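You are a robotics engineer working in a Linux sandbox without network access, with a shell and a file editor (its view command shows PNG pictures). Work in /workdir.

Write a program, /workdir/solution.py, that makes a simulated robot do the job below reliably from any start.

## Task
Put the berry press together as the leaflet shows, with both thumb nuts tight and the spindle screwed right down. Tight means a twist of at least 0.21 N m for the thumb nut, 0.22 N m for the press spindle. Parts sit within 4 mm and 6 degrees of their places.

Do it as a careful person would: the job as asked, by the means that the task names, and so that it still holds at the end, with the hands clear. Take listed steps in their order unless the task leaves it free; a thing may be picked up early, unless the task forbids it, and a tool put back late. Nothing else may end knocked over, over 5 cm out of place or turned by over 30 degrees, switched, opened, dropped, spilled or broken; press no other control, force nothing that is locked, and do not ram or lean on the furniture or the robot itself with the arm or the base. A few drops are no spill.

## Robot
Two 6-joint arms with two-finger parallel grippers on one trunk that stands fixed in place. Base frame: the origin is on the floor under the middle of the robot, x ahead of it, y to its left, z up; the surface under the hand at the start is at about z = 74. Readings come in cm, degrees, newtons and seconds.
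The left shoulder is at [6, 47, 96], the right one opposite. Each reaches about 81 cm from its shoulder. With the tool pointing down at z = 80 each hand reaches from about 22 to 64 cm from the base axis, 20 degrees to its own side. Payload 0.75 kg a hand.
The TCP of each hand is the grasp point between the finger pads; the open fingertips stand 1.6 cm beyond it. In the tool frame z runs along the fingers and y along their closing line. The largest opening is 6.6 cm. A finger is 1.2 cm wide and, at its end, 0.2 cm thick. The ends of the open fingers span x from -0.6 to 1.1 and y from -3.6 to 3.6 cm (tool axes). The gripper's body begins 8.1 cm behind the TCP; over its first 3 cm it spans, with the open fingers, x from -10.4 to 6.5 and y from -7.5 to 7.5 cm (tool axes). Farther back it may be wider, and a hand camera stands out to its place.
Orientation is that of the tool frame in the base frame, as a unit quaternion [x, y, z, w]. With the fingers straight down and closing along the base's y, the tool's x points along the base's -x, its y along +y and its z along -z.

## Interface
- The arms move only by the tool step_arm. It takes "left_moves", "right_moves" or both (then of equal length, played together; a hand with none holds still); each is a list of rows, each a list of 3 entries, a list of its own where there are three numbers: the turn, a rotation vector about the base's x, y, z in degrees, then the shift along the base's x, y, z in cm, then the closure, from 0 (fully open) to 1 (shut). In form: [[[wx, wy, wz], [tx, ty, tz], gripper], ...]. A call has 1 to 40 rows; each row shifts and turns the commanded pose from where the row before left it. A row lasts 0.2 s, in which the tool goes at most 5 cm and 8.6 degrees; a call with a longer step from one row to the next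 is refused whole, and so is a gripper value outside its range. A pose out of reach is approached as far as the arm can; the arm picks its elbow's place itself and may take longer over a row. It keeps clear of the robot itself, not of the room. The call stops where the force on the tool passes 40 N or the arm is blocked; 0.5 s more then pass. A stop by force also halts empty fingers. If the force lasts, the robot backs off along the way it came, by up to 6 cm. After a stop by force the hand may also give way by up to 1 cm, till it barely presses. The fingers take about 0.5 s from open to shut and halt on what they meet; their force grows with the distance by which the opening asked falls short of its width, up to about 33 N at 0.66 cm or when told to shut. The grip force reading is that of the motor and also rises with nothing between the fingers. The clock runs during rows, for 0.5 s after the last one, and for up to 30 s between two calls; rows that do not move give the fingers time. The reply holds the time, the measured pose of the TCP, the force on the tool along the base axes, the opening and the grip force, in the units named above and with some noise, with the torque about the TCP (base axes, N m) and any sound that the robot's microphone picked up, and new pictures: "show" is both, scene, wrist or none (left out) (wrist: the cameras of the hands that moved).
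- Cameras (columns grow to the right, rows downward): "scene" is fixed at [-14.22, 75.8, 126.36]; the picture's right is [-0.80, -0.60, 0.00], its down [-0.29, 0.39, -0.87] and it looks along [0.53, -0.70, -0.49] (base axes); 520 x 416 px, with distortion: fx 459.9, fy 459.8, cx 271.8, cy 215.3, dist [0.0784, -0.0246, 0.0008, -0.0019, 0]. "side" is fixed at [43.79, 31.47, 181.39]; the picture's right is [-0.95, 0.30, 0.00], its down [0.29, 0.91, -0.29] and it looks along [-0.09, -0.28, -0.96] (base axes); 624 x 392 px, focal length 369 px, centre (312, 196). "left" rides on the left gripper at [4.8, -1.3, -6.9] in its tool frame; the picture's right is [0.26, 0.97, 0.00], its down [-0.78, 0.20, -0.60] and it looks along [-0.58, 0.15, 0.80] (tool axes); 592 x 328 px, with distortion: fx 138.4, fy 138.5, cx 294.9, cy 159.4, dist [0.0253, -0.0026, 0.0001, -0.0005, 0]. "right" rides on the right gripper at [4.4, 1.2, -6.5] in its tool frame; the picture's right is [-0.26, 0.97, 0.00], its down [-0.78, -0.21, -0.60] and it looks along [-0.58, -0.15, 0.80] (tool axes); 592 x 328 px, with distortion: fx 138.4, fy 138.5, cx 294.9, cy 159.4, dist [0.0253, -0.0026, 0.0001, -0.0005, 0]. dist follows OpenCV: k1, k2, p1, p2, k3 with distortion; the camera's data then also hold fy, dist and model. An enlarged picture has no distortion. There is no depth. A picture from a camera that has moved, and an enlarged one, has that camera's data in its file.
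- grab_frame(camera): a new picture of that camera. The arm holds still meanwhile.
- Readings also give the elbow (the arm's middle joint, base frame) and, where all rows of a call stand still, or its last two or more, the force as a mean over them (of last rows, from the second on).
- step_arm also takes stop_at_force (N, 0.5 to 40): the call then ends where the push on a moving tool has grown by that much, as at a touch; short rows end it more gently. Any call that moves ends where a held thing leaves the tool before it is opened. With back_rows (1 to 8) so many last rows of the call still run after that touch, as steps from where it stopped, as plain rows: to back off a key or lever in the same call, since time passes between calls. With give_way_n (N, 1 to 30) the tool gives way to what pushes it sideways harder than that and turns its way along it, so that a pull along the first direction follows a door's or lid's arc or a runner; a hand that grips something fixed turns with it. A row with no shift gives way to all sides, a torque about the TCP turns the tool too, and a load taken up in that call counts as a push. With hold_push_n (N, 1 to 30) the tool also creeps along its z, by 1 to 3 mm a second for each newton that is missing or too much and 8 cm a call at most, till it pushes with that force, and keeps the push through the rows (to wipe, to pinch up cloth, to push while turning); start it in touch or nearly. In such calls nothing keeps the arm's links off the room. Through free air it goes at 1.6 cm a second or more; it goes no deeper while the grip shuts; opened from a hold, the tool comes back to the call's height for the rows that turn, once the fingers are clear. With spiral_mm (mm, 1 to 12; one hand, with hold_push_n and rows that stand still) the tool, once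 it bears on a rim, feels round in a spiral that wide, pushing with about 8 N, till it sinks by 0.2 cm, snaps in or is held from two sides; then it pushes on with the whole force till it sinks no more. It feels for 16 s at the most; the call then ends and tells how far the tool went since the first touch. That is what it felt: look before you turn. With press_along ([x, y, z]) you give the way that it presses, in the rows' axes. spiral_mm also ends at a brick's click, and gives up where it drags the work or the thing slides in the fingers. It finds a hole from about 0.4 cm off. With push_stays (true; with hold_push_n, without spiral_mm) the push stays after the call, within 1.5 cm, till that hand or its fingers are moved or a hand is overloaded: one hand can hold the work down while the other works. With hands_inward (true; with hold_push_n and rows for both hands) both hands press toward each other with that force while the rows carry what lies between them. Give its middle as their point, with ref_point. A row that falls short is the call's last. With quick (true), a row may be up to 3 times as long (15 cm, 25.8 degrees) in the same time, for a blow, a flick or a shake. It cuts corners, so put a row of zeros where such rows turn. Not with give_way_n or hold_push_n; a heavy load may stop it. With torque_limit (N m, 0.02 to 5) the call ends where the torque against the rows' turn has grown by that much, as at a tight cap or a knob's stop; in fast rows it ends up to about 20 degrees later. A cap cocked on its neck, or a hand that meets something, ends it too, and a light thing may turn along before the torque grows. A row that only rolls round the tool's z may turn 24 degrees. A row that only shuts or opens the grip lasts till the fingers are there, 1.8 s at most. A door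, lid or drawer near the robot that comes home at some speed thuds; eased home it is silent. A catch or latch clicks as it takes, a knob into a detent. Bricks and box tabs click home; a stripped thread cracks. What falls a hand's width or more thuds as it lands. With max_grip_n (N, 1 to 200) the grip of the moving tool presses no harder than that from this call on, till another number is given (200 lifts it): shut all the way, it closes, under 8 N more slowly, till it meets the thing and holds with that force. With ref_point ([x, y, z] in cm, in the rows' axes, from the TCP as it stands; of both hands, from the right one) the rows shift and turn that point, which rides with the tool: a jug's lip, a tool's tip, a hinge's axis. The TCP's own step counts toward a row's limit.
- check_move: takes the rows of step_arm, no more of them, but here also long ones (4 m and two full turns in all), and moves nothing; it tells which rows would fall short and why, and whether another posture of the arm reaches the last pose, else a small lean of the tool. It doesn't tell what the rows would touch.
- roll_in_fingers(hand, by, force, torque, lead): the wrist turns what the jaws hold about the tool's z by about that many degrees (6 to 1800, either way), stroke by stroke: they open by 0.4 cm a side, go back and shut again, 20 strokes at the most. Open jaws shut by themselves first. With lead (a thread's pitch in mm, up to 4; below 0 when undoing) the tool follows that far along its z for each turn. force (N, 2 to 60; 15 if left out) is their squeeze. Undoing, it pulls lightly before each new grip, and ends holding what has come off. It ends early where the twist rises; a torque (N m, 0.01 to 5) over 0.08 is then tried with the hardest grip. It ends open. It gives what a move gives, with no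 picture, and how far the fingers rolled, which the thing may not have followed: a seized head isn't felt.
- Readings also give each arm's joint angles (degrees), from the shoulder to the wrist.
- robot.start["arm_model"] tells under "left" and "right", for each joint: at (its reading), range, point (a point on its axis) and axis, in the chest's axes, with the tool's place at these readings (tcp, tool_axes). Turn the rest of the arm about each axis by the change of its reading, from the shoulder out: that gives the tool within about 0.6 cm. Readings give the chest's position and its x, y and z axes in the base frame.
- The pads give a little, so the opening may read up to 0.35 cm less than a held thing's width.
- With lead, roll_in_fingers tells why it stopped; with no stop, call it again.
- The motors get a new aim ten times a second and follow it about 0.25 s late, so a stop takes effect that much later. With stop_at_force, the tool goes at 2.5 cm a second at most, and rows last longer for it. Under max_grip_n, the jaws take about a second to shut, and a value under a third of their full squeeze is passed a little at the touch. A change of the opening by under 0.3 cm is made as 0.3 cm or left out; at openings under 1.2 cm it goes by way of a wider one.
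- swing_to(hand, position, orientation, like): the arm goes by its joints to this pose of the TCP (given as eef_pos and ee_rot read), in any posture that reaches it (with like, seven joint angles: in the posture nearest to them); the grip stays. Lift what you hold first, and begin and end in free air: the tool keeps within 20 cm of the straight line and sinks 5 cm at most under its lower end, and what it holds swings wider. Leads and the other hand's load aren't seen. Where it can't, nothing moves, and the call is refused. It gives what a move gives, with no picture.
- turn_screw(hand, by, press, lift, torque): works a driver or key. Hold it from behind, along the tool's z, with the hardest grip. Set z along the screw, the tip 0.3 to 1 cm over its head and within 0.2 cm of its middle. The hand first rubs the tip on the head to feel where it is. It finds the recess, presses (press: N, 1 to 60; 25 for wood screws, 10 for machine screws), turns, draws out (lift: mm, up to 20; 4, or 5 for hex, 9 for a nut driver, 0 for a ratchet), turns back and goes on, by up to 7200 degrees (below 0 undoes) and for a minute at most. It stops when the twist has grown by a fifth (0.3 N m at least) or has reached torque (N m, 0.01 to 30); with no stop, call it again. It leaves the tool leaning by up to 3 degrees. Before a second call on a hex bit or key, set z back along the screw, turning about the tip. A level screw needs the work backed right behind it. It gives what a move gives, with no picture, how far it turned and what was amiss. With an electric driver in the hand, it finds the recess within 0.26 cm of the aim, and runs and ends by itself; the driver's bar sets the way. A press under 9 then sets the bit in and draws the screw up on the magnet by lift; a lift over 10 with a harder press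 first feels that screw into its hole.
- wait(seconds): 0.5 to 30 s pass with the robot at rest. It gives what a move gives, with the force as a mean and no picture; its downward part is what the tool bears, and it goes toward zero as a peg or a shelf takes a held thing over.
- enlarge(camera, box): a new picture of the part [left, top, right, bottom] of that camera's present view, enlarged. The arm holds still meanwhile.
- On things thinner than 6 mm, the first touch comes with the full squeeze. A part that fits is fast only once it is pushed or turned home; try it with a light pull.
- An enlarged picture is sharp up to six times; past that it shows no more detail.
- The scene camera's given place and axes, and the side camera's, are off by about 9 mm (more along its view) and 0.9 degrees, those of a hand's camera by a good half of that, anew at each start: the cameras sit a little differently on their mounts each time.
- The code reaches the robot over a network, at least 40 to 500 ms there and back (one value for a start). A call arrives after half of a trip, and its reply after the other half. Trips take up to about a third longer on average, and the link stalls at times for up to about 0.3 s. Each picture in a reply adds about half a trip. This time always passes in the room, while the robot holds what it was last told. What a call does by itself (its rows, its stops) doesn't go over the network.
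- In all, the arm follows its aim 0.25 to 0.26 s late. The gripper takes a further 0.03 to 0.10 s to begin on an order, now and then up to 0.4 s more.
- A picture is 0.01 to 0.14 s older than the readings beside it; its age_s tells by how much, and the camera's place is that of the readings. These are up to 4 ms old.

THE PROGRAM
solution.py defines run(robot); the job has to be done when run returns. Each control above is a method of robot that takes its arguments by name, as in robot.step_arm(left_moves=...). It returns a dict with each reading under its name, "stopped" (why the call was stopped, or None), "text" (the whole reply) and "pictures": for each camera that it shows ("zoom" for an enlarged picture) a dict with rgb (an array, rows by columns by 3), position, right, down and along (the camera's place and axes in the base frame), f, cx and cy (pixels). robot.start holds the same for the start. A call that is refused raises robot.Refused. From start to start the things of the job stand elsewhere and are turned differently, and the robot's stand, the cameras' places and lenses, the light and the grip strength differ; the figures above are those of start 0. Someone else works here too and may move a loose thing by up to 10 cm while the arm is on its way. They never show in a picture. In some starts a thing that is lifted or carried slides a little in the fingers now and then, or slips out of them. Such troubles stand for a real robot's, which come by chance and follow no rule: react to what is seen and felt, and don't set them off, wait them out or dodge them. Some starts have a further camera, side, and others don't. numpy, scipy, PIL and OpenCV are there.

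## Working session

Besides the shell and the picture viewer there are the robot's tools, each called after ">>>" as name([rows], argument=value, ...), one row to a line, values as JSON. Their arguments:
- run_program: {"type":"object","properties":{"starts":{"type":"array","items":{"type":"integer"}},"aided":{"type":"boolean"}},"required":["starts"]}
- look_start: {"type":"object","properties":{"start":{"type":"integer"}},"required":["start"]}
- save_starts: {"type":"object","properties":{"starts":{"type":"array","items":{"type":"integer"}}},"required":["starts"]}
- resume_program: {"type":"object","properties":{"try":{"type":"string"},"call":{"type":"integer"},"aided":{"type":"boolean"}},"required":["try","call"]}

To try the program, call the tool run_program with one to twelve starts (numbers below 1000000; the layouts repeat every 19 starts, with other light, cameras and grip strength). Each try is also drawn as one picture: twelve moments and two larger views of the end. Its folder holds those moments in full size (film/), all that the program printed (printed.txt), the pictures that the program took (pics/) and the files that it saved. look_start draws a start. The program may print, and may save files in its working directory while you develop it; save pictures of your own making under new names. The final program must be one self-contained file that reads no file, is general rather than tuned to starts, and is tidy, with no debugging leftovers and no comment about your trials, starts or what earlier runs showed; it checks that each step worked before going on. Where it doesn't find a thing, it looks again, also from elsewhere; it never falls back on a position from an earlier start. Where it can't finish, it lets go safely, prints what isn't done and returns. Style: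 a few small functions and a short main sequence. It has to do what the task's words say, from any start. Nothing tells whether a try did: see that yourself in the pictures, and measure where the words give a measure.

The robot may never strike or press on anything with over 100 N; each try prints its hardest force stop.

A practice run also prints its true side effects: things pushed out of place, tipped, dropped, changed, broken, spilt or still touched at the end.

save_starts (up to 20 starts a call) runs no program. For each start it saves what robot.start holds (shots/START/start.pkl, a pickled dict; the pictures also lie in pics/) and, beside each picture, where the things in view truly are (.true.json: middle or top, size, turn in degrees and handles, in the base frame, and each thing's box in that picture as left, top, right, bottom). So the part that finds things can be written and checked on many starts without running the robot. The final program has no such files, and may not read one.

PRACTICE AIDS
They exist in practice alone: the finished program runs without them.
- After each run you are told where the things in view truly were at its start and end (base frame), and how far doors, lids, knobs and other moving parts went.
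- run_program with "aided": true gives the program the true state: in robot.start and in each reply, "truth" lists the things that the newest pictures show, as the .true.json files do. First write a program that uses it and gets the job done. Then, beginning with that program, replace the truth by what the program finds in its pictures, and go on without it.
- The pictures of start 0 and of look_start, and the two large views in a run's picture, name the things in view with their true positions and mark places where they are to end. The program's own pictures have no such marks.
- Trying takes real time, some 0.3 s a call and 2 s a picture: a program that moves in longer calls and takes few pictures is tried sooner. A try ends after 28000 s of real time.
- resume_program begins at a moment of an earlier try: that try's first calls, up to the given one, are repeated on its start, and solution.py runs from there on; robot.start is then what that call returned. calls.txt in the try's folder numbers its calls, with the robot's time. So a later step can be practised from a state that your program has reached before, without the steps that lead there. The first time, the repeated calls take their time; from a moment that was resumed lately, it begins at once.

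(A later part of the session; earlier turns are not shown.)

```bash
cd /workdir && cat dev/see.py
```

```text
from plan import *
from scipy.linalg import block_diag


# ------------------------------------------------------------------ seeing

RNG = np.random.default_rng(0)


def best_step(view, edges, frame, slopes, doubt, rounds=4, count=1500):
    """Searches, from coarse to fine, for the errors that bring edges onto the picture's.

    The edges move by `slopes @ errors` in the frame's axes; `doubt` is the errors' covariance."""
    root = np.linalg.cholesky(doubt + 1e-9 * np.eye(len(doubt)))
    if len(edges.point) < 8:
        return np.zeros(len(doubt))
    thin = Edges(*(x[::1 + len(edges.point) // 250] for x in edges))
    sway = norm(view.pull(thin.point, view.across(thin.point, thin.along), frame) @ slopes @ root, axis=1).mean()
    pool, size = np.zeros((1, len(doubt))), 1.3
    for _ in range(rounds):
        draws = np.vstack([pool, pool[RNG.integers(len(pool), size=count)] + size * RNG.standard_normal((count, len(doubt)))])
        steps = draws @ (slopes @ root).T
        slack = max(2, 2 ** round(np.log2(0.5 * size * sway + 1e-9)))
        scores = view.rate(thin, frame @ motion(steps) @ inv(frame), slack)
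        seen = np.linalg.pinv(slopes @ root, 1e-3) @ steps.T
        pool = seen.T[np.argsort(-scores * np.exp(-(seen ** 2).sum(0) / 150))[:25]]
        size *= 0.45
    return root @ pool[0]


TINTS = dict(  # log (red / green), log (blue / green) and log green, each less the board's
    floor=[(0, 0, 0), (0, 0, -0.5), (-0.41, 0.04, 0.25), (-0.41, 0.04, -0.3), (-0.14, 0.01, -0.1), (-0.28, 0.03, 0), (-0.2, 0.15, -1.2)],
    blue=[(-0.38, 0.31, 0.2), (-0.3, 0.25, -0.4)], steel=[(-0.23, 0.18, 0.6), (-0.17, 0.13, 0.1), (-0.12, 0.09, -0.3)],
    beech=[(-0.2, -0.02, 0.7), (-0.1, -0.08, 0.55), (-0.02, -0.13, 0.25), (0.03, -0.18, -0.1)],
    oak=[(0.1, -0.29, -0.1), (0.06, -0.22, 0.3), (0, -0.15, 0.5)], brass=[(-0.25, -0.1, 0.8), (-0.23, -0.2, 0.7), (-0.15, -0.38, 0.6), (0, -0.55, 0.3), (0.05, -0.6, -0.2)])
TINTS['bright'] = TINTS['steel']
TILTS = np.array([shift()] + [turn(axis, sign * angle) for angle in (12, 25, 40, 55) for sign in (1, -1) for axis in (0, 1)])


def tints(rgb):
    red, green, blue = np.moveaxis(np.log(np.clip(rgb, 0, 255) + 5), -1, 0)
    return np.stack([red - green, blue - green, green], -1)


def dropped(kind, turns, places):
    """Poses with these turns that have the part's middle over these places and touch the floor."""
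    poses = turns.copy()
    poses[:, :3, 3] = np.c_[places, np.zeros(len(places))] - turns[:, :3, :3] @ kind.model.middle
    points = carry(poses, kind.model.cloud[::1 + len(kind.model.cloud) // 80])
    poses[:, 2, 3] += (floor_at(points) - points[..., 2]).max(1)
    return poses, np.ptp(floor_at(points), axis=1) > 0


def distinct(kind, poses, scores, count, apart):
    """Indices of the best poses that differ from each other."""
    order, chosen = np.argsort(-scores)[:3000], []
    corners = carry(poses[order], kind.model.corners)
    while len(order) and len(chosen) < count:
        chosen.append(order[0])
        far = norm(corners - corners[0], axis=2).max(1) > apart
        order, corners = order[far], corners[far]
    return np.array(chosen, int)


def guesses(kind, view, likeness):
    """Resting poses at which a part would cover the pixels that look like it; the best first."""
    def alike(points, every=1):
        u, v = np.moveaxis(np.clip(view.project(points) + 1.5, 0, view.size + 1).astype(int), -1, 0)
        return padded[kind.stuff_of[::every], v, u].mean(-1)

    def cover(poses):
        return alike(carry(poses, kind.samples))

    padded = np.pad(likeness, ((0, 0), (1, 1), (1, 1)), constant_values=0.2)
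    places, poses = grid(np.arange(-25, 15, 0.6), np.arange(-48, 48, 0.6)), []
    for rest in kind.rests:
        upright = kind.round and abs(rest[2, 2]) > 0.99
        for T in rz(np.arange(0, 1 if upright else 360, 10)) @ rest:
            marks = (kind.samples[::7] - kind.model.middle) @ T[:3, :3].T + carry(rest, kind.model.middle) * UP
            likely = np.argsort(-alike(np.c_[places, floor_at(places)][:, None] + marks, 7))[:30]
            poses.append(dropped(kind, np.tile(T, (30, 1, 1)), places[likely])[0])
    poses = np.concatenate(poses)
    poses = poses[distinct(kind, poses, cover(poses), 12, 1.5)]
    which, tilt, x, y = grid(range(len(poses)), range(len(TILTS)), span(0.8, 0.4), span(0.8, 0.4)).T
    which, tilt = which.astype(int), tilt.astype(int)
    poses, on_edge = dropped(kind, TILTS[tilt] @ poses[which], carry(poses, [kind.model.middle])[which, 0, :2] + np.c_[x, y])
    scores = cover(poses) * np.where(tilt == 0, 1, np.where(on_edge, 0.97, 0.8))
    best = scores.reshape(-1, 25).argmax(1) + np.arange(0, len(poses), 25)
    sockets = [spot.pose for spot in SOCKETS.get(kind, [])]
    poses, scores = np.array([*poses[best], *sockets]), np.array([*scores[best], *(1.2 * cover(T) for T in sockets)])
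    best = distinct(kind, poses, scores, 60, 0.3)
    return poses[best], scores[best]


def resting_doubt(kind, pose, sideways=0.4):
    """The doubt of a part that was just found: small in height and tilt where it lies flat on one level."""
    floors = floor_at(carry(pose, kind.model.cloud))
    flat = min(norm(rest[2, :3] - pose[2, :3]) for rest in kind.rests) < 0.02 and np.ptp(floors) == 0
    return spread((sideways, sideways, 0.1 if flat else 0.3), (1.5, 1.5, 6) if flat else 7, inv(pose) @ shift(*carry(pose, kind.model.middle)))


def standing_parts():
    """The staves and posts in their stands."""
    return [Part(STAVE, slot, spread(0.1, 1.5)) for slot in RACK] + [Part(POST, stand, spread((0.2, 0.2, 0.02), 0.2)) for stand in POST_STANDS]


def find_board(picture, table_height=74):
    """The pose of the robot's base frame in the world's, from a fixed camera."""
    view, tried = View(picture), []
    scene = GROUND + [(part.kind.model, part.pose) for part in standing_parts()]
    for x, y, yaw in grid([35, 47, 59], [-16, -4, 8], [-15, 0, 15]):
        board = shift(x, y, table_height - TABLE_Z) @ rz(yaw)
        view.pose = inv(board) @ view.read
        edges = view.outline(scene, range(1, len(scene)), 12)
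        steps = grid(span(7, 1), span(7, 1), [0], [0], [0], [-5, 0, 5])
        scores = view.rate(edges, motion(steps), 8)
        tried += [(scores[k], board @ motion(steps[k])) for k in np.argsort(-scores)[:2]]
    found = []
    for _, board in sorted(tried, key=lambda t: -t[0])[:6]:
        view.pose = inv(board) @ view.read
        edges = view.outline(scene, range(1, len(scene)))
        move = motion(best_step(view, edges, shift(), np.eye(6), spread(1, (0.5, 0.5, 2))))
        found.append((view.rate(edges, move[None], 2)[0], board @ move))
    board = max(found, key=lambda t: t[0])[1]
    return inv(shift(*board[:2, 3], table_height - TABLE_Z) @ rz(np.degrees(np.arctan2(board[1, 0], board[0, 0]))))


class Bench:
    """All that is believed about the hands and the parts."""

    def __init__(self, robot):
        base = find_board(robot.start['pictures']['scene'])
        self.hands, self.parts = [Hand(robot, side, base) for side in ('left', 'right')], standing_parts()

    def scene(self, view):
        """The ground, the parts and the four pieces of the fingers, as they stood for a hand's picture."""
        hand = view.hand
        tool, view.pose = hand.tool_at(view.joints), hand.camera_at(view.joints)
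        return (GROUND + [(part.kind.model, tool @ hand.hold if part is hand.load else part.pose) for part in self.parts]
                + [(model, tool @ shift(y=side * view.opening / 2)) for model, side in FINGERS])

    def index(self, part):
        return len(GROUND) + self.parts.index(part)

    def landmarks(self, free=()):
        """The board, what is fixed to it and the parts that can't be pushed about."""
        held = [hand.load for hand in self.hands]
        return [1, 2] + [self.index(part) for part in self.parts if part.socket() and part not in (*free, *held)]

    def fingertips(self):
        return len(GROUND) + len(self.parts) + np.arange(2)

    def adjust(self, thing, step):
        if thing in self.hands:
            thing.errors = thing.errors + step
        else:
            thing.pose = thing.pose @ motion(step)
        for hand in self.hands:
            if hand.load is thing:
                hand.hold = hand.hold @ motion(step)
            hand.carry_load()

    def refine(self, views, wanted, free=(), reaches=(4, 3, 2)):
        """Least squares: adjusts the hand's errors and the free parts till the wanted things' edges lie on the pictures'."""
        hand = views[0].hand
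        things = [hand, *free]
        prior = inv(block_diag(*(thing.doubt for thing in things)) + 1e-8 * np.eye(15 + 6 * len(free)))
        slopes, total = hand.slopes(), np.zeros(len(prior))
        riding = [*self.fingertips(), *([self.index(hand.load)] if hand.load else [])]
        blocks = [slice(0, 15)] + [slice(15 + 6 * k, 21 + 6 * k) for k in range(len(free))]
        for reach in reaches:
            rows = []
            for view in views:
                scene = self.scene(view)
                edges = view.outline(scene, wanted)
                if len(edges.point):
                    across, miss, weight = view.match(edges, round(reach * max(1, view.f[0] / 300)))
                    J = np.zeros((len(miss), len(prior)))
                    J[:, :15] = -view.pull(edges.point, across, view.pose) @ slopes
                    J[np.isin(edges.thing, riding), :9] = 0
                    for part, block in zip(free, blocks[1:]):
                        J[:, block] = (edges.thing == self.index(part))[:, None] * view.pull(edges.point, across, part.pose)
                    noise = np.hypot(0.35, 0.025 * view.f[0] / norm(edges.point - view.pose[:3, 3], axis=1))
                    crowd = 1 + np.bincount(edges.thing, weight)[edges.thing] / 40
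                    rows.append(np.c_[J / noise[:, None], miss / noise, weight / crowd])
            if not rows:
                return
            rows = np.vstack(rows)
            J, miss, step = rows[:, :-2], rows[:, -2], np.zeros(len(prior))
            for width in (reach, 2, 1.5, 1.5):
                weight = rows[:, -1] / (1 + ((miss - J @ step) / (1.5 * width)) ** 2) ** 2
                certainty = prior + J.T * weight @ J
                step = np.linalg.solve(certainty, J.T * weight @ miss - prior @ total)
            total += step
            for thing, block in zip(things, blocks):
                self.adjust(thing, step[block])
        for thing, block in zip(things, blocks):
            thing.doubt = inv(certainty)[block, block]

    def support(self, view, wanted):
        """The share of these things' edges that the picture bears out."""
        edges = view.outline(self.scene(view), wanted, 3)
        if len(edges.point) < 8:
            return 0.
        _, miss, weight = view.match(edges, 4)
        tolerance = np.hypot(0.7, 0.06 * view.f[0] / norm(edges.point - view.pose[:3, 3], axis=1))
        return float(np.mean(np.minimum(2 * weight, 1) * np.exp(-0.5 * (miss / tolerance) ** 2)))

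    def calibrate(self, views):
        """Finds how the camera sits on its hand, from the outlines of the fingers."""
        hand, view = views[0].hand, views[0]
        edges = view.outline(self.scene(view), self.fingertips(), 3)
        hand.errors[9:] += best_step(view, edges, view.pose, -np.eye(6), hand.doubt[9:, 9:])
        self.refine(views, self.fingertips(), reaches=(4, 3, 2, 2))
        return min(self.support(view, self.fingertips()) for view in views)

    def localize(self, view, wanted):
        """Finds where the hand truly is, from the landmarks in a wide picture; casts wider while they aren't borne out."""
        hand, tried = view.hand, []
        errors, doubt = hand.errors, hand.doubt
        for attempt in range(9):
            hand.errors, hand.doubt = errors, doubt + hand.first_doubt * (attempt / 6) ** 2
            edges = view.outline(self.scene(view), wanted)
            effort = (3, 600) if np.trace(hand.doubt) < 15 else (6, 3000)
            self.adjust(hand, best_step(view, edges, view.pose, -hand.slopes(), hand.doubt, *effort))
            self.refine([view], wanted)
            tried.append((self.support(view, wanted), hand.errors, hand.doubt))
            if tried[-1][0] > 0.38:
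                break
        support, errors, hand.doubt = max(tried, key=lambda t: t[0])
        self.adjust(hand, errors - hand.errors)
        return support

    def likeness(self, view, kind):
        """How much each pixel looks like each stuff of this kind of part; it counts little on known things and far from the board."""
        width, height = view.size // 4
        rays = view.rays(4 * grid(range(height), range(width))[:, ::-1] + 1.5)
        which = cast(self.scene(view), view.pose[:3, 3], rays)[2].reshape(height, width)
        x, y, _ = (view.pose[:3, 3] + rays * (1 - view.pose[2, 3]) / np.minimum(rays[:, 2:], -0.01)).T
        taken = (which > 1) | ((np.abs(x + 5) > 23) | (np.abs(y) > 52)).reshape(height, width)
        taken = cv2.resize(np.float32(taken), tuple(view.size)) > 0.3
        tint = tints(view.rgb)
        if view.f[0] == view.hand.lens.f[0] and (which == 1).sum() > 60:
            view.hand.board_tint = np.median(cv2.resize(tint, (width, height))[which == 1], axis=0)
        tint = np.float32((tint - view.hand.board_tint) * [1, 1, 0.15])
        apart = {name: np.min([norm(tint - np.float32([r, b, 0.15 * g]), axis=2) for r, b, g in shades], axis=0) for name, shades in TINTS.items()}
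        nearest = np.min(list(apart.values()), axis=0)
        likes = (np.clip(0.5 + (apart['floor'] - apart[stuff]) / 0.08, 0, 1) * np.clip(1.5 - (apart[stuff] - nearest) / 0.06, 0, 1) for stuff in kind.stuffs)
        return np.array([cv2.GaussianBlur(np.where(taken, 0.2, like), (0, 0), view.f[0] / 150) for like in likes])

    def try_pose(self, views, kind, pose):
        """A part fitted from this pose on, and how well the last of the pictures bears it out."""
        part, hand = Part(kind, pose, resting_doubt(kind, pose)), views[0].hand
        saved, view = (hand.errors, hand.doubt), views[-1]
        self.parts.append(part)
        self.adjust(part, best_step(view, view.outline(self.scene(view), [self.index(part)]), pose, np.eye(6), part.doubt, 3, 400))
        hand.doubt = 0 * hand.doubt
        self.refine(views, [self.index(part)], [part], (3, 2, 2))
        hand.errors, hand.doubt = saved
        support = self.support(view, [self.index(part)])
        return support, self.parts.pop()

    def identify(self, view, kind):
        """The best fit of a part of this kind to what no known thing accounts for in the picture."""
        poses, covers = guesses(kind, view, self.likeness(view, kind))
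        if covers[0] < 0.5:
            return 0, None
        nudges, scores = motion(grid(*[span(0.4, 0.2)] * 3, [0], [0], [0])), []
        for pose, cover in zip(poses, covers):
            edges = view.outline(GROUND[:2] + [(kind.model, pose)], [2], 6)
            scores.append(cover * view.rate(edges, nudges, 4).max())
        fits = [(self.try_pose([view], kind, poses[k]), covers[k]) for k in np.argsort(scores)[-6:]]
        return max(((support * min(cover + 0.2, 1), part) for (support, part), cover in fits), key=lambda fit: fit[0])

    def cloud(self, *without):
        """Points on all that stands in the way, with the front edge of the robot's own platform."""
        platform = carry(self.hands[0].base, grid([18], np.arange(-60, 60, 1.), [77.5, 83.5]))
        return np.vstack([FIXED.cloud, platform] + [carry(part.pose, part.kind.model.cloud) for part in self.parts if part not in without])

    def look(self, hand, part=None, also=np.zeros((0, 3))):
        """Corrects the hand and one part from a wide and an enlarged picture; tells how well the part is borne out."""
        free = [part] if part else []
        views = [hand.picture()]
        self.localize(views[0], self.landmarks(free))
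        if part:
            views.append(hand.picture(np.vstack([part.corners, also])))
            edges = views[1].outline(self.scene(views[1]), [self.index(part)])
            self.adjust(part, best_step(views[1], edges, part.pose, np.eye(6), part.doubt, 3, 600))
            self.refine(views, self.landmarks(free) + [self.index(part)], free)
        return self.support(views[-1], [self.index(part)] if part else self.landmarks())

    def search(self, hand, kinds):
        """Looks for a part of each of these kinds that isn't known yet."""
        wide = hand.picture()
        self.localize(wide, self.landmarks())
        for kind in kinds:
            quality, part = self.identify(wide, kind)
            if quality > 0.3:
                close = hand.picture(part.middle + 1.3 * (part.corners - part.middle))
                self.refine([wide, close], self.landmarks(), reaches=[2])
                quality, part = self.identify(close, kind)
                if quality > 0.42:
                    self.parts.append(part)
```

```bash
cd /workdir && cat dev/act.py dev/lab.py dev/e2.py dev/dbg.py dev/ld.py dev/mock.py dev/o4.py dev/o6.py dev/offl.py
```

```text
from see import *


# ------------------------------------------------------------------ handling

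def travel(bench, hand, joints):
    hand.follow(route(hand, joints, bench.cloud(hand.load)))


def park(bench, hand):
    travel(bench, hand, np.array([0, -5, 90, 0, 80, 0.]))


def take_turn(bench, hand):
    """Gets the other hand out of the way."""
    other, = (h for h in bench.hands if h is not hand)
    if norm(other.read - [0, -5, 90, 0, 80, 0]) > 10:
        park(bench, other)


def get_bearings(bench, hand):
    """Calibrates the hand's camera on its fingers and finds the board from there."""
    views = [hand.picture()]
    bench.calibrate(views)
    for opening in (1.5, 3.5):
        hand.open_to(opening)
        views.append(hand.picture(carry(hand.pose, grid([-1, 1.5], [-2.5, 2.5], [-3, 2]))))
    bench.calibrate(views)
    hand.open_to(WIDEST)
    return bench.localize(hand.picture(), bench.landmarks())


def missing(bench):
    return [kind for kind in (HOOP, BEAM, RAM, POST, STAVE, SPINDLE, NUT) for _ in range(len(SEATS[kind]) - sum(part.kind is kind for part in bench.parts))]


def survey(bench, targets):
    """Looks from one place after another till all parts are known."""
    for target in targets:
        if missing(bench):
            hand = min(bench.hands, key=lambda hand: norm(carry(hand.base, hand.shoulder) - target))
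            joints = viewpoint(hand, target, 30, bench.cloud())
            if joints is not None:
                take_turn(bench, hand)
                travel(bench, hand, joints)
                bench.search(hand, missing(bench))
    return not missing(bench)


LOOKOUTS = [(-12, 18, 0), (-9, -14, 0), (-12, -28, 0), (4, -30, 0), (-14, -5, 0), (-8, -40, 0), (-8, 40, 0), (5, 25, 0)]


def grip(hand, part, hop):
    """Shuts the fingers on the part, which centres and squares it between them."""
    hand.open_to(0)
    if abs(hand.opening - hop.width + 0.15) > 0.35:
        return False
    pinch = shift(PAD_X, 0, 1)
    x, _, z, _, swing, _ = gap(shift(), inv(hand.pose @ pinch) @ part.pose @ hop.grasp @ pinch)
    hand.load, hand.hold, part.doubt = part, pinch @ shift(x, 0, z) @ ry(swing) @ inv(hop.grasp @ pinch), 0
    part.loosen(spread((0.15, 0.05, 0.15), (2, 2, 1.5), inv(hand.hold) @ pinch))
    hand.carry_load()
    return True


def take(bench, part, hop):
    hand, kind, socket = hop.hand, part.kind, part.socket()

    def tool(back=0):
        return backed(part.pose @ hop.grasp, back)

    height = hover_height(kind, part.pose, tool())
    take_turn(bench, hand)
    travel(bench, hand, hand.joints_for(tool(height + 2)))
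    part.loosen(spread(0.05 if socket else 0.3, 1))
    if bench.look(hand, part) < 0.35:
        return False
    hand.open_to(hop.width + PLAY)
    hand.move(tool(height), 0.15)
    bench.look(hand, part)
    hand.move(tool(height), 0.1)
    hand.move(tool(), 0.12, pace=0.8)
    if not grip(hand, part, hop):
        return False
    hand.move(shift(z=(socket.rise if socket else 0) + 2) @ hand.pose, 0.5, pace=0.8)
    return True


def watch_load(bench, hand, also):
    hand.load.loosen(spread((0.12, 0.02, 0.12), (0.7, 2, 0.5), inv(hand.hold) @ shift(PAD_X, 0, 1)))
    return bench.look(hand, hand.load, also)


def put(bench, hop):
    hand, part, rise = hop.hand, hop.hand.load, hop.spot.rise
    mouth = carry(shift(z=rise) @ hop.goal, part.kind.model.corners * [1.6, 1.6, 0])

    def tool(height):
        return shift(z=height) @ hop.goal @ inv(hand.hold)

    travel(bench, hand, hand.joints_for(tool(rise + 2)))
    for height, within in ((0.8, 0.1), (0.5, 0.05)):
        watch_load(bench, hand, mouth)
        hand.move(tool(rise + height), within, hand.hold[:3, 3])
    for height in (rise - 0.7, 0):
        hand.follow(hand.line(tool(height), 0.4), touching=True)
    watch_load(bench, hand, mouth)
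    hand.load = None
    hand.open_to(hop.width + PLAY)
    hand.move(backed(hand.pose, hover_height(part.kind, part.pose, hand.pose)), 0.3, pace=0.8)
    hand.open_to(WIDEST)
    part.pose, part.doubt = hop.goal, 0
    part.loosen(spread((0.1, 0.1, 0.3), 2))
    return bench.look(hand, part)
from act import *
import pickle,time,os,sys,functools,traceback
np.set_printoptions(precision=2,suppress=True,linewidth=220)
KINDS={k.name:k for k in SEATS}; KIND={'oak stave':STAVE,'basket hoop':HOOP,'press ram':RAM,'hollow post':POST,'press beam':BEAM,'thumb nut':NUT,'press spindle':SPINDLE}
BASES={0:(45,7),7:(45,7),10:(45,7),1:(45,2),11:(45,2),2:(50,-8),3:(40,-8),15:(40,-8),4:(40,2),5:(40,2),8:(40,2),6:(55,-3),9:(45,-13),16:(45,-13),12:(45,-3),13:(45,-3),14:(55,2),17:(55,2),18:(45,-8)}
class L: n=0; t=0; truth=[]; robot=None; bench=None; k=0; f=None; start=0; last={}
def log(*a):
    if L.f is None: L.f=open('log.txt','a')
    print(f'[{L.n} {L.t:.0f}s]',*a,file=L.f,flush=True)
class Rec:
    def __init__(s,robot):
        s.r=robot; s.start=robot.start; s.Refused=robot.Refused; L.robot=s; L.truth=robot.start.get('truth',[])
        L.start=int(os.getcwd().split('start')[-1])
    def __getattr__(s,n):
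        f=getattr(s.r,n)
        def g(**k):
            r=f(**k); L.n+=1; L.t=r.get('t',L.t); L.truth=r.get('truth') or L.truth
            if 't' in r: L.last=r
            if r.get('stopped'): log('STOPPED',r['stopped'])
            for line in r.get('text','').split('\n'):
                if 'sound' in line.lower() or 'heard' in line.lower(): log('SOUND',line)
            return r
        return g
def true_of(part):
    T=L.truth['things'] if isinstance(L.truth,dict) else L.truth
    c=[(np.array(t['centre'])-[*BASES[L.start%19],75.2]-part.middle,t) for t in T if KIND.get(t['name']) is part.kind and 'centre' in t]
    if not c: return ''
    d,t=min(c,key=lambda x:norm(x[0])); return f"true-est {d} tilt {t['tilt']}"
class Pk(pickle.Pickler):
    def persistent_id(s,o):
        if isinstance(o,Kind): return ('kind',o.name)
        if o is L.robot and o is not None: return ('robot',)
        if isinstance(o,Spot):
            for k,v in SEATS.items():
                for i,x in enumerate(v):
                    if x is o: return ('seat',k.name,i)
class Up(pickle.Unpickler):
    def persistent_load(s,p): return KINDS[p[1]] if p[0]=='kind' else L.robot if p[0]=='robot' else SEATS[KINDS[p[1]]][p[2]]
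    def find_class(s,m,n): return globals()[n] if n in globals() and not m.startswith(('numpy','scipy')) else super().find_class(m,n)
class Box: pass
def dump(o,name):
    mod=sys.modules.setdefault(Bench.__module__,Box())
    for c in (Bench,Hand,Part,View,Spot,Hop,Edges): setattr(mod,c.__name__,c)
    with open(name,'wb') as f: Pk(f).dump(o)
def load(name): return Up(open(name,'rb')).load()
def checkpoint(bench,*more): dump((L.n,bench,*more),f'ck{L.n}.pkl'); log('CHECKPOINT')
def draw(bench,view,wanted=None,s=1):
    sc=bench.scene(view); e=view.outline(sc,wanted if wanted is not None else range(1,len(sc)-2),4)
    im=cv2.resize(np.clip(view.rgb,0,255).astype(np.uint8),None,fx=s,fy=s,interpolation=cv2.INTER_CUBIC)
    if len(e.point):
        _,miss,w=view.match(e,4)
        for p,m,ww in zip((view.project(e.point)+.5)*s-.5,miss,w):
            cv2.circle(im,(int(round(p[0])),int(round(p[1]))),1 if s>1 or view.f[0]>200 else 0,(0,255,0) if abs(m)<max(1.2,view.f[0]/250) and ww>.3 else (255,0,0),-1)
    return im
def wrap(owner,name,after=None,before=None):
    f=globals()[name] if owner is None else getattr(owner,name)
    @functools.wraps(f)
    def g(*a,**k):
        pre=before(*a,**k) if before else None
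        r=f(*a,**k)
        if after: after(r,pre,*a,**k)
        return r
    if owner is None: globals()[name]=g
    else: setattr(owner,name,g)
SEEN=[]
def snap(bench,tag=''):
    os.makedirs('ov',exist_ok=True)
    if SEEN:
        im=np.hstack([draw(bench,v) for v in SEEN[-2:]]); cv2.putText(im,f'{L.n} {tag}',(5,322),0,.5,(255,255,0),1)
        cv2.imwrite(f'ov/{L.n:04d}.jpg',im[...,::-1])
    SEEN.clear()
def slim(v):
    import copy
    w=copy.copy(v); w.maps={}; w.rgb=np.clip(v.rgb+.5,0,255).astype(np.uint8); return w
def keep(bench,views,*more):
    os.makedirs('st',exist_ok=True); lens=[h.lens for h in bench.hands]
    for h in bench.hands: h.lens=slim(h.lens); h.lens.rgb=None; h.lens.valid=None
    dump((bench,[slim(v) for v in views],*more),f'st/{L.n:04d}.pkl')
    for h,l in zip(bench.hands,lens): h.lens=l
def restore(name):
    b,views,*more=load(name)
    for v in views: v.rgb=v.rgb.astype(np.float32)
    return (b,views,*more)
def instrument():
    wrap(Hand,'picture',lambda r,pre,*a,**k:SEEN.append(r))
    def looked(r,pre,b,hand,part=None,*a,**k):
        log(f'look {hand.side[0]} q{r:.2f} hand',gap(pre[0],hand.pose),*([part.kind.name,gap(pre[1],part.pose),'at',part.middle,f'lean {lean(part.pose):.1f}',true_of(part)] if part else []))
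        keep(b,SEEN[-2:],b.parts.index(part) if part else None); snap(b,f'q{r:.2f}')
    wrap(Bench,'look',looked,lambda b,hand,part=None,*a,**k:(hand.pose,part.pose if part else None))
    def ident(r,pre,b,view,kind):
        if r[1] is None or view.f[0]<139: return
        log(f'identify {kind.name} q{r[0]:.2f}',r[1].middle,f'lean {lean(r[1].pose):.0f}',true_of(r[1])); keep(b,SEEN[:1]+[view],kind)
        b.parts.append(r[1]); os.makedirs('ov',exist_ok=True); cv2.imwrite(f'ov/{L.n:04d}i.jpg',draw(b,view,[b.index(r[1])])[...,::-1]); b.parts.pop()
    wrap(Bench,'identify',ident)
    wrap(Bench,'localize',lambda r,pre,b,v,w:log(f'localize q{r:.2f}',gap(pre,v.hand.pose)) if r<.42 else 0,lambda b,v,w:v.hand.pose)
    wrap(Bench,'search',lambda r,pre,b,*a:(SEEN.__setitem__(slice(1,None),[]),snap(b,'search')))
    wrap(None,'get_bearings',lambda r,pre,b,h:(log(f'bearings q{r:.2f}',h.errors),snap(b)))
    def fol(r,pre,h,path,*a,**k):
        log(f'  follow {len(path)} miss',gap(h.tool_at(path[-1]),h.pose),'F',np.array(L.last[h.side+'_contact_force']),'lead',h.lead,*(['foot',h.load.pose[:3,3]] if h.load else []))
    wrap(Hand,'follow',fol)
    wrap(Hand,'open_to',lambda r,pre,h,o,**k:log(f'  open {o:.2f} -> {h.opening} F{L.last[h.side+"_grasp_force"]}',gap(pre,h.pose)),lambda h,*a,**k:h.pose)
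    def planned(r,pre,hands,part,seat,cloud):
        log('PLAN',part.kind.name,part.middle,*((r.hand.side,r.width,f'tilt {180-lean(part.pose@r.grasp):.0f}>{180-lean(r.goal@r.grasp):.0f} to',r.goal[:3,3],r.hand.joints_for(r.goal@r.grasp).round()) if r else ['NONE']))
    wrap(None,'plan',planned)
def run(robot):
    instrument(); bench=Bench(Rec(robot))
    for hand in bench.hands: get_bearings(bench,hand)
    print(survey(bench,LOOKOUTS),[k.name for k in missing(bench)],L.n,L.t); checkpoint(bench)
    for k in (7,0,6,1,5,2,4,3):
        seat=SEATS[STAVE][k]
        part=min((p for p in bench.parts if p.kind is STAVE and not p.seat),key=lambda p:norm(p.middle))
        hop=plan(bench.hands,part,seat,bench.cloud(part))
        if hop is None or hop.spot is not seat: continue
        if not take(bench,part,hop): print('take failed'); return
        put(bench,hop); part.seat=seat; checkpoint(bench)
from see import *
import pickle
np.set_printoptions(precision=2,suppress=True,linewidth=200)
def draw(bench,view,wanted=None,s=2,scene=None):
    sc=scene or bench.scene(view); e=view.outline(sc,wanted if wanted is not None else range(1,len(sc)-2),3)
    im=cv2.resize(np.clip(view.rgb,0,255).astype(np.uint8),None,fx=s,fy=s,interpolation=cv2.INTER_CUBIC)
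    if len(e.point):
        _,miss,w=view.match(e,4)
        for p,m,ww in zip((view.project(e.point)+.5)*s-.5,miss,w):
            cv2.circle(im,(int(round(p[0])),int(round(p[1]))),1 if s>1 else 0,(0,255,0) if abs(m)<1.2 and ww>.3 else (255,0,0),-1)
    return im
import pickle,numpy as np,cv2
def pics(run):
    L=pickle.load(open(f'/workdir/runs/{run}/log.pkl','rb')); out=[]; last={}
    for l in L:
        last={**last,**{k:v for k,v in l[2].items() if k!='pictures'}}
        for k,p in (l[2].get('pictures') or {}).items():
            p=dict(p); p['cam']=l[1].get('camera',k); p['zoom']=k=='zoom'; p['st']=last; out.append(p)
    return out
def mont(ims,cols,path='/tmp/a.png',s=1,rgb=True):
    ims=[i['rgb'] if isinstance(i,dict) else i for i in ims]
    H=max(i.shape[0] for i in ims);W=max(i.shape[1] for i in ims); rows=(len(ims)+cols-1)//cols
    M=np.zeros((rows*H,cols*W,3),np.uint8)
    for k,i in enumerate(ims):
        if i.ndim==2: i=np.dstack([i]*3)
        M[k//cols*H:k//cols*H+i.shape[0],k%cols*W:k%cols*W+i.shape[1]]=i
    if s!=1: M=cv2.resize(M,None,fx=s,fy=s,interpolation=cv2.INTER_CUBIC if s>1 else cv2.INTER_AREA)
    cv2.imwrite(path,M[...,::-1] if rgb else M)
import pickle,sys,numpy as np,runpy,os
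class Mock:
    class Refused(Exception): pass
    def __init__(s,n): s.start=pickle.load(open(f'/workdir/shots/{n}/start.pkl','rb'))
    def step_arm(s,**k):
        for h in('left_moves','right_moves'):
            if h in k:
                assert 1<=len(k[h])<=40
                for w,t,g in k[h]: assert np.linalg.norm(w)<=8.6 and np.linalg.norm(t)<=5 and 0<=g<=1,(w,t,g)
        return s.start
    def __getattr__(s,n): return lambda **k:s.start
os.chdir('/tmp'); runpy.run_path('/workdir/solution.py')['run'](Mock(int(sys.argv[1])))
from offl2 import *; from dbg import *; from ld import mont
ims=[]
for s in map(int,sys.argv[1:]):
    R=Fake(s); t=time.time(); b=Bench(R); w=inv(b.hands[0].base); line=f'{s} {w[:2,3]-B[s%19]} {np.degrees(w[1,0]):.1f} {time.time()-t:.1f}s'
    for h in b.hands:
        t=time.time(); v=h.own(View(R.start['pictures'][h.side])); q=b.calibrate([v]); W=list(range(1,13))
        q2=b.localize(v,W); line+=f' | {q:.2f} {h.errors[9:]} {q2:.2f} {time.time()-t:.1f}s'; ims.append(draw(b,v,s=1))
    print(line,flush=True)
mont(ims[:12],3)
from offl2 import *; from dbg import *; from ld import mont
ims=[]
for s in map(int,sys.argv[1:]):
    R=Fake(s); b=Bench(R); T=parts_of(s); line=f'{s}'
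    for h,kinds in zip(b.hands,([BEAM],[HOOP,RAM,NUT,NUT,SPINDLE])):
        v=h.own(View(R.start['pictures'][h.side])); b.calibrate([v]); b.localize(v,list(range(1,13)))
        for k in kinds:
            t=time.time(); q,p=b.identify(v,k); tr=min((x for x in T if x.kind is k),key=lambda x:norm(x.middle-p.middle))
            line+=f' | {k.name} q{q:.2f} d{norm(tr.middle-p.middle):.1f} t{lean(p.pose):.0f}/{lean(tr.pose):.0f}'
            if q>.3: b.parts.append(p)
    print(line,f'{time.time()-t:.1f}s',flush=True); ims.append(draw(b,v,range(13,len(b.parts)+3),s=1))
mont(ims[:12],3)
import pickle,json,glob,time,sys
from plan import *
np.set_printoptions(precision=1,suppress=True,linewidth=200)
B={0:(45,7),7:(45,7),10:(45,7),1:(45,2),11:(45,2),2:(50,-8),3:(40,-8),15:(40,-8),4:(40,2),5:(40,2),8:(40,2),6:(55,-3),9:(45,-13),16:(45,-13),12:(45,-3),13:(45,-3),14:(55,2),17:(55,2),18:(45,-8)}
KIND={'oak stave':STAVE,'basket hoop':HOOP,'press ram':RAM,'hollow post':POST,'press beam':BEAM,'thumb nut':NUT,'press spindle':SPINDLE}
def truth(s):
    T={}
    for f in glob.glob(f'/workdir/shots/{s}/pics/*.true.json'):
        for t in json.load(open(f))['things']: T[tuple(t['centre'])]=t
    return list(T.values())
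if __name__=='__main__':
  for s in range(19):
    print(s,B[s],'; '.join(f"{t['name'].split()[1]} {np.array(t['centre'])-[*B[s],75.2]} y{t['yaw']:.0f} t{t['tilt']}" for t in truth(s) if KIND[t['name']] not in(STAVE,POST)))
```

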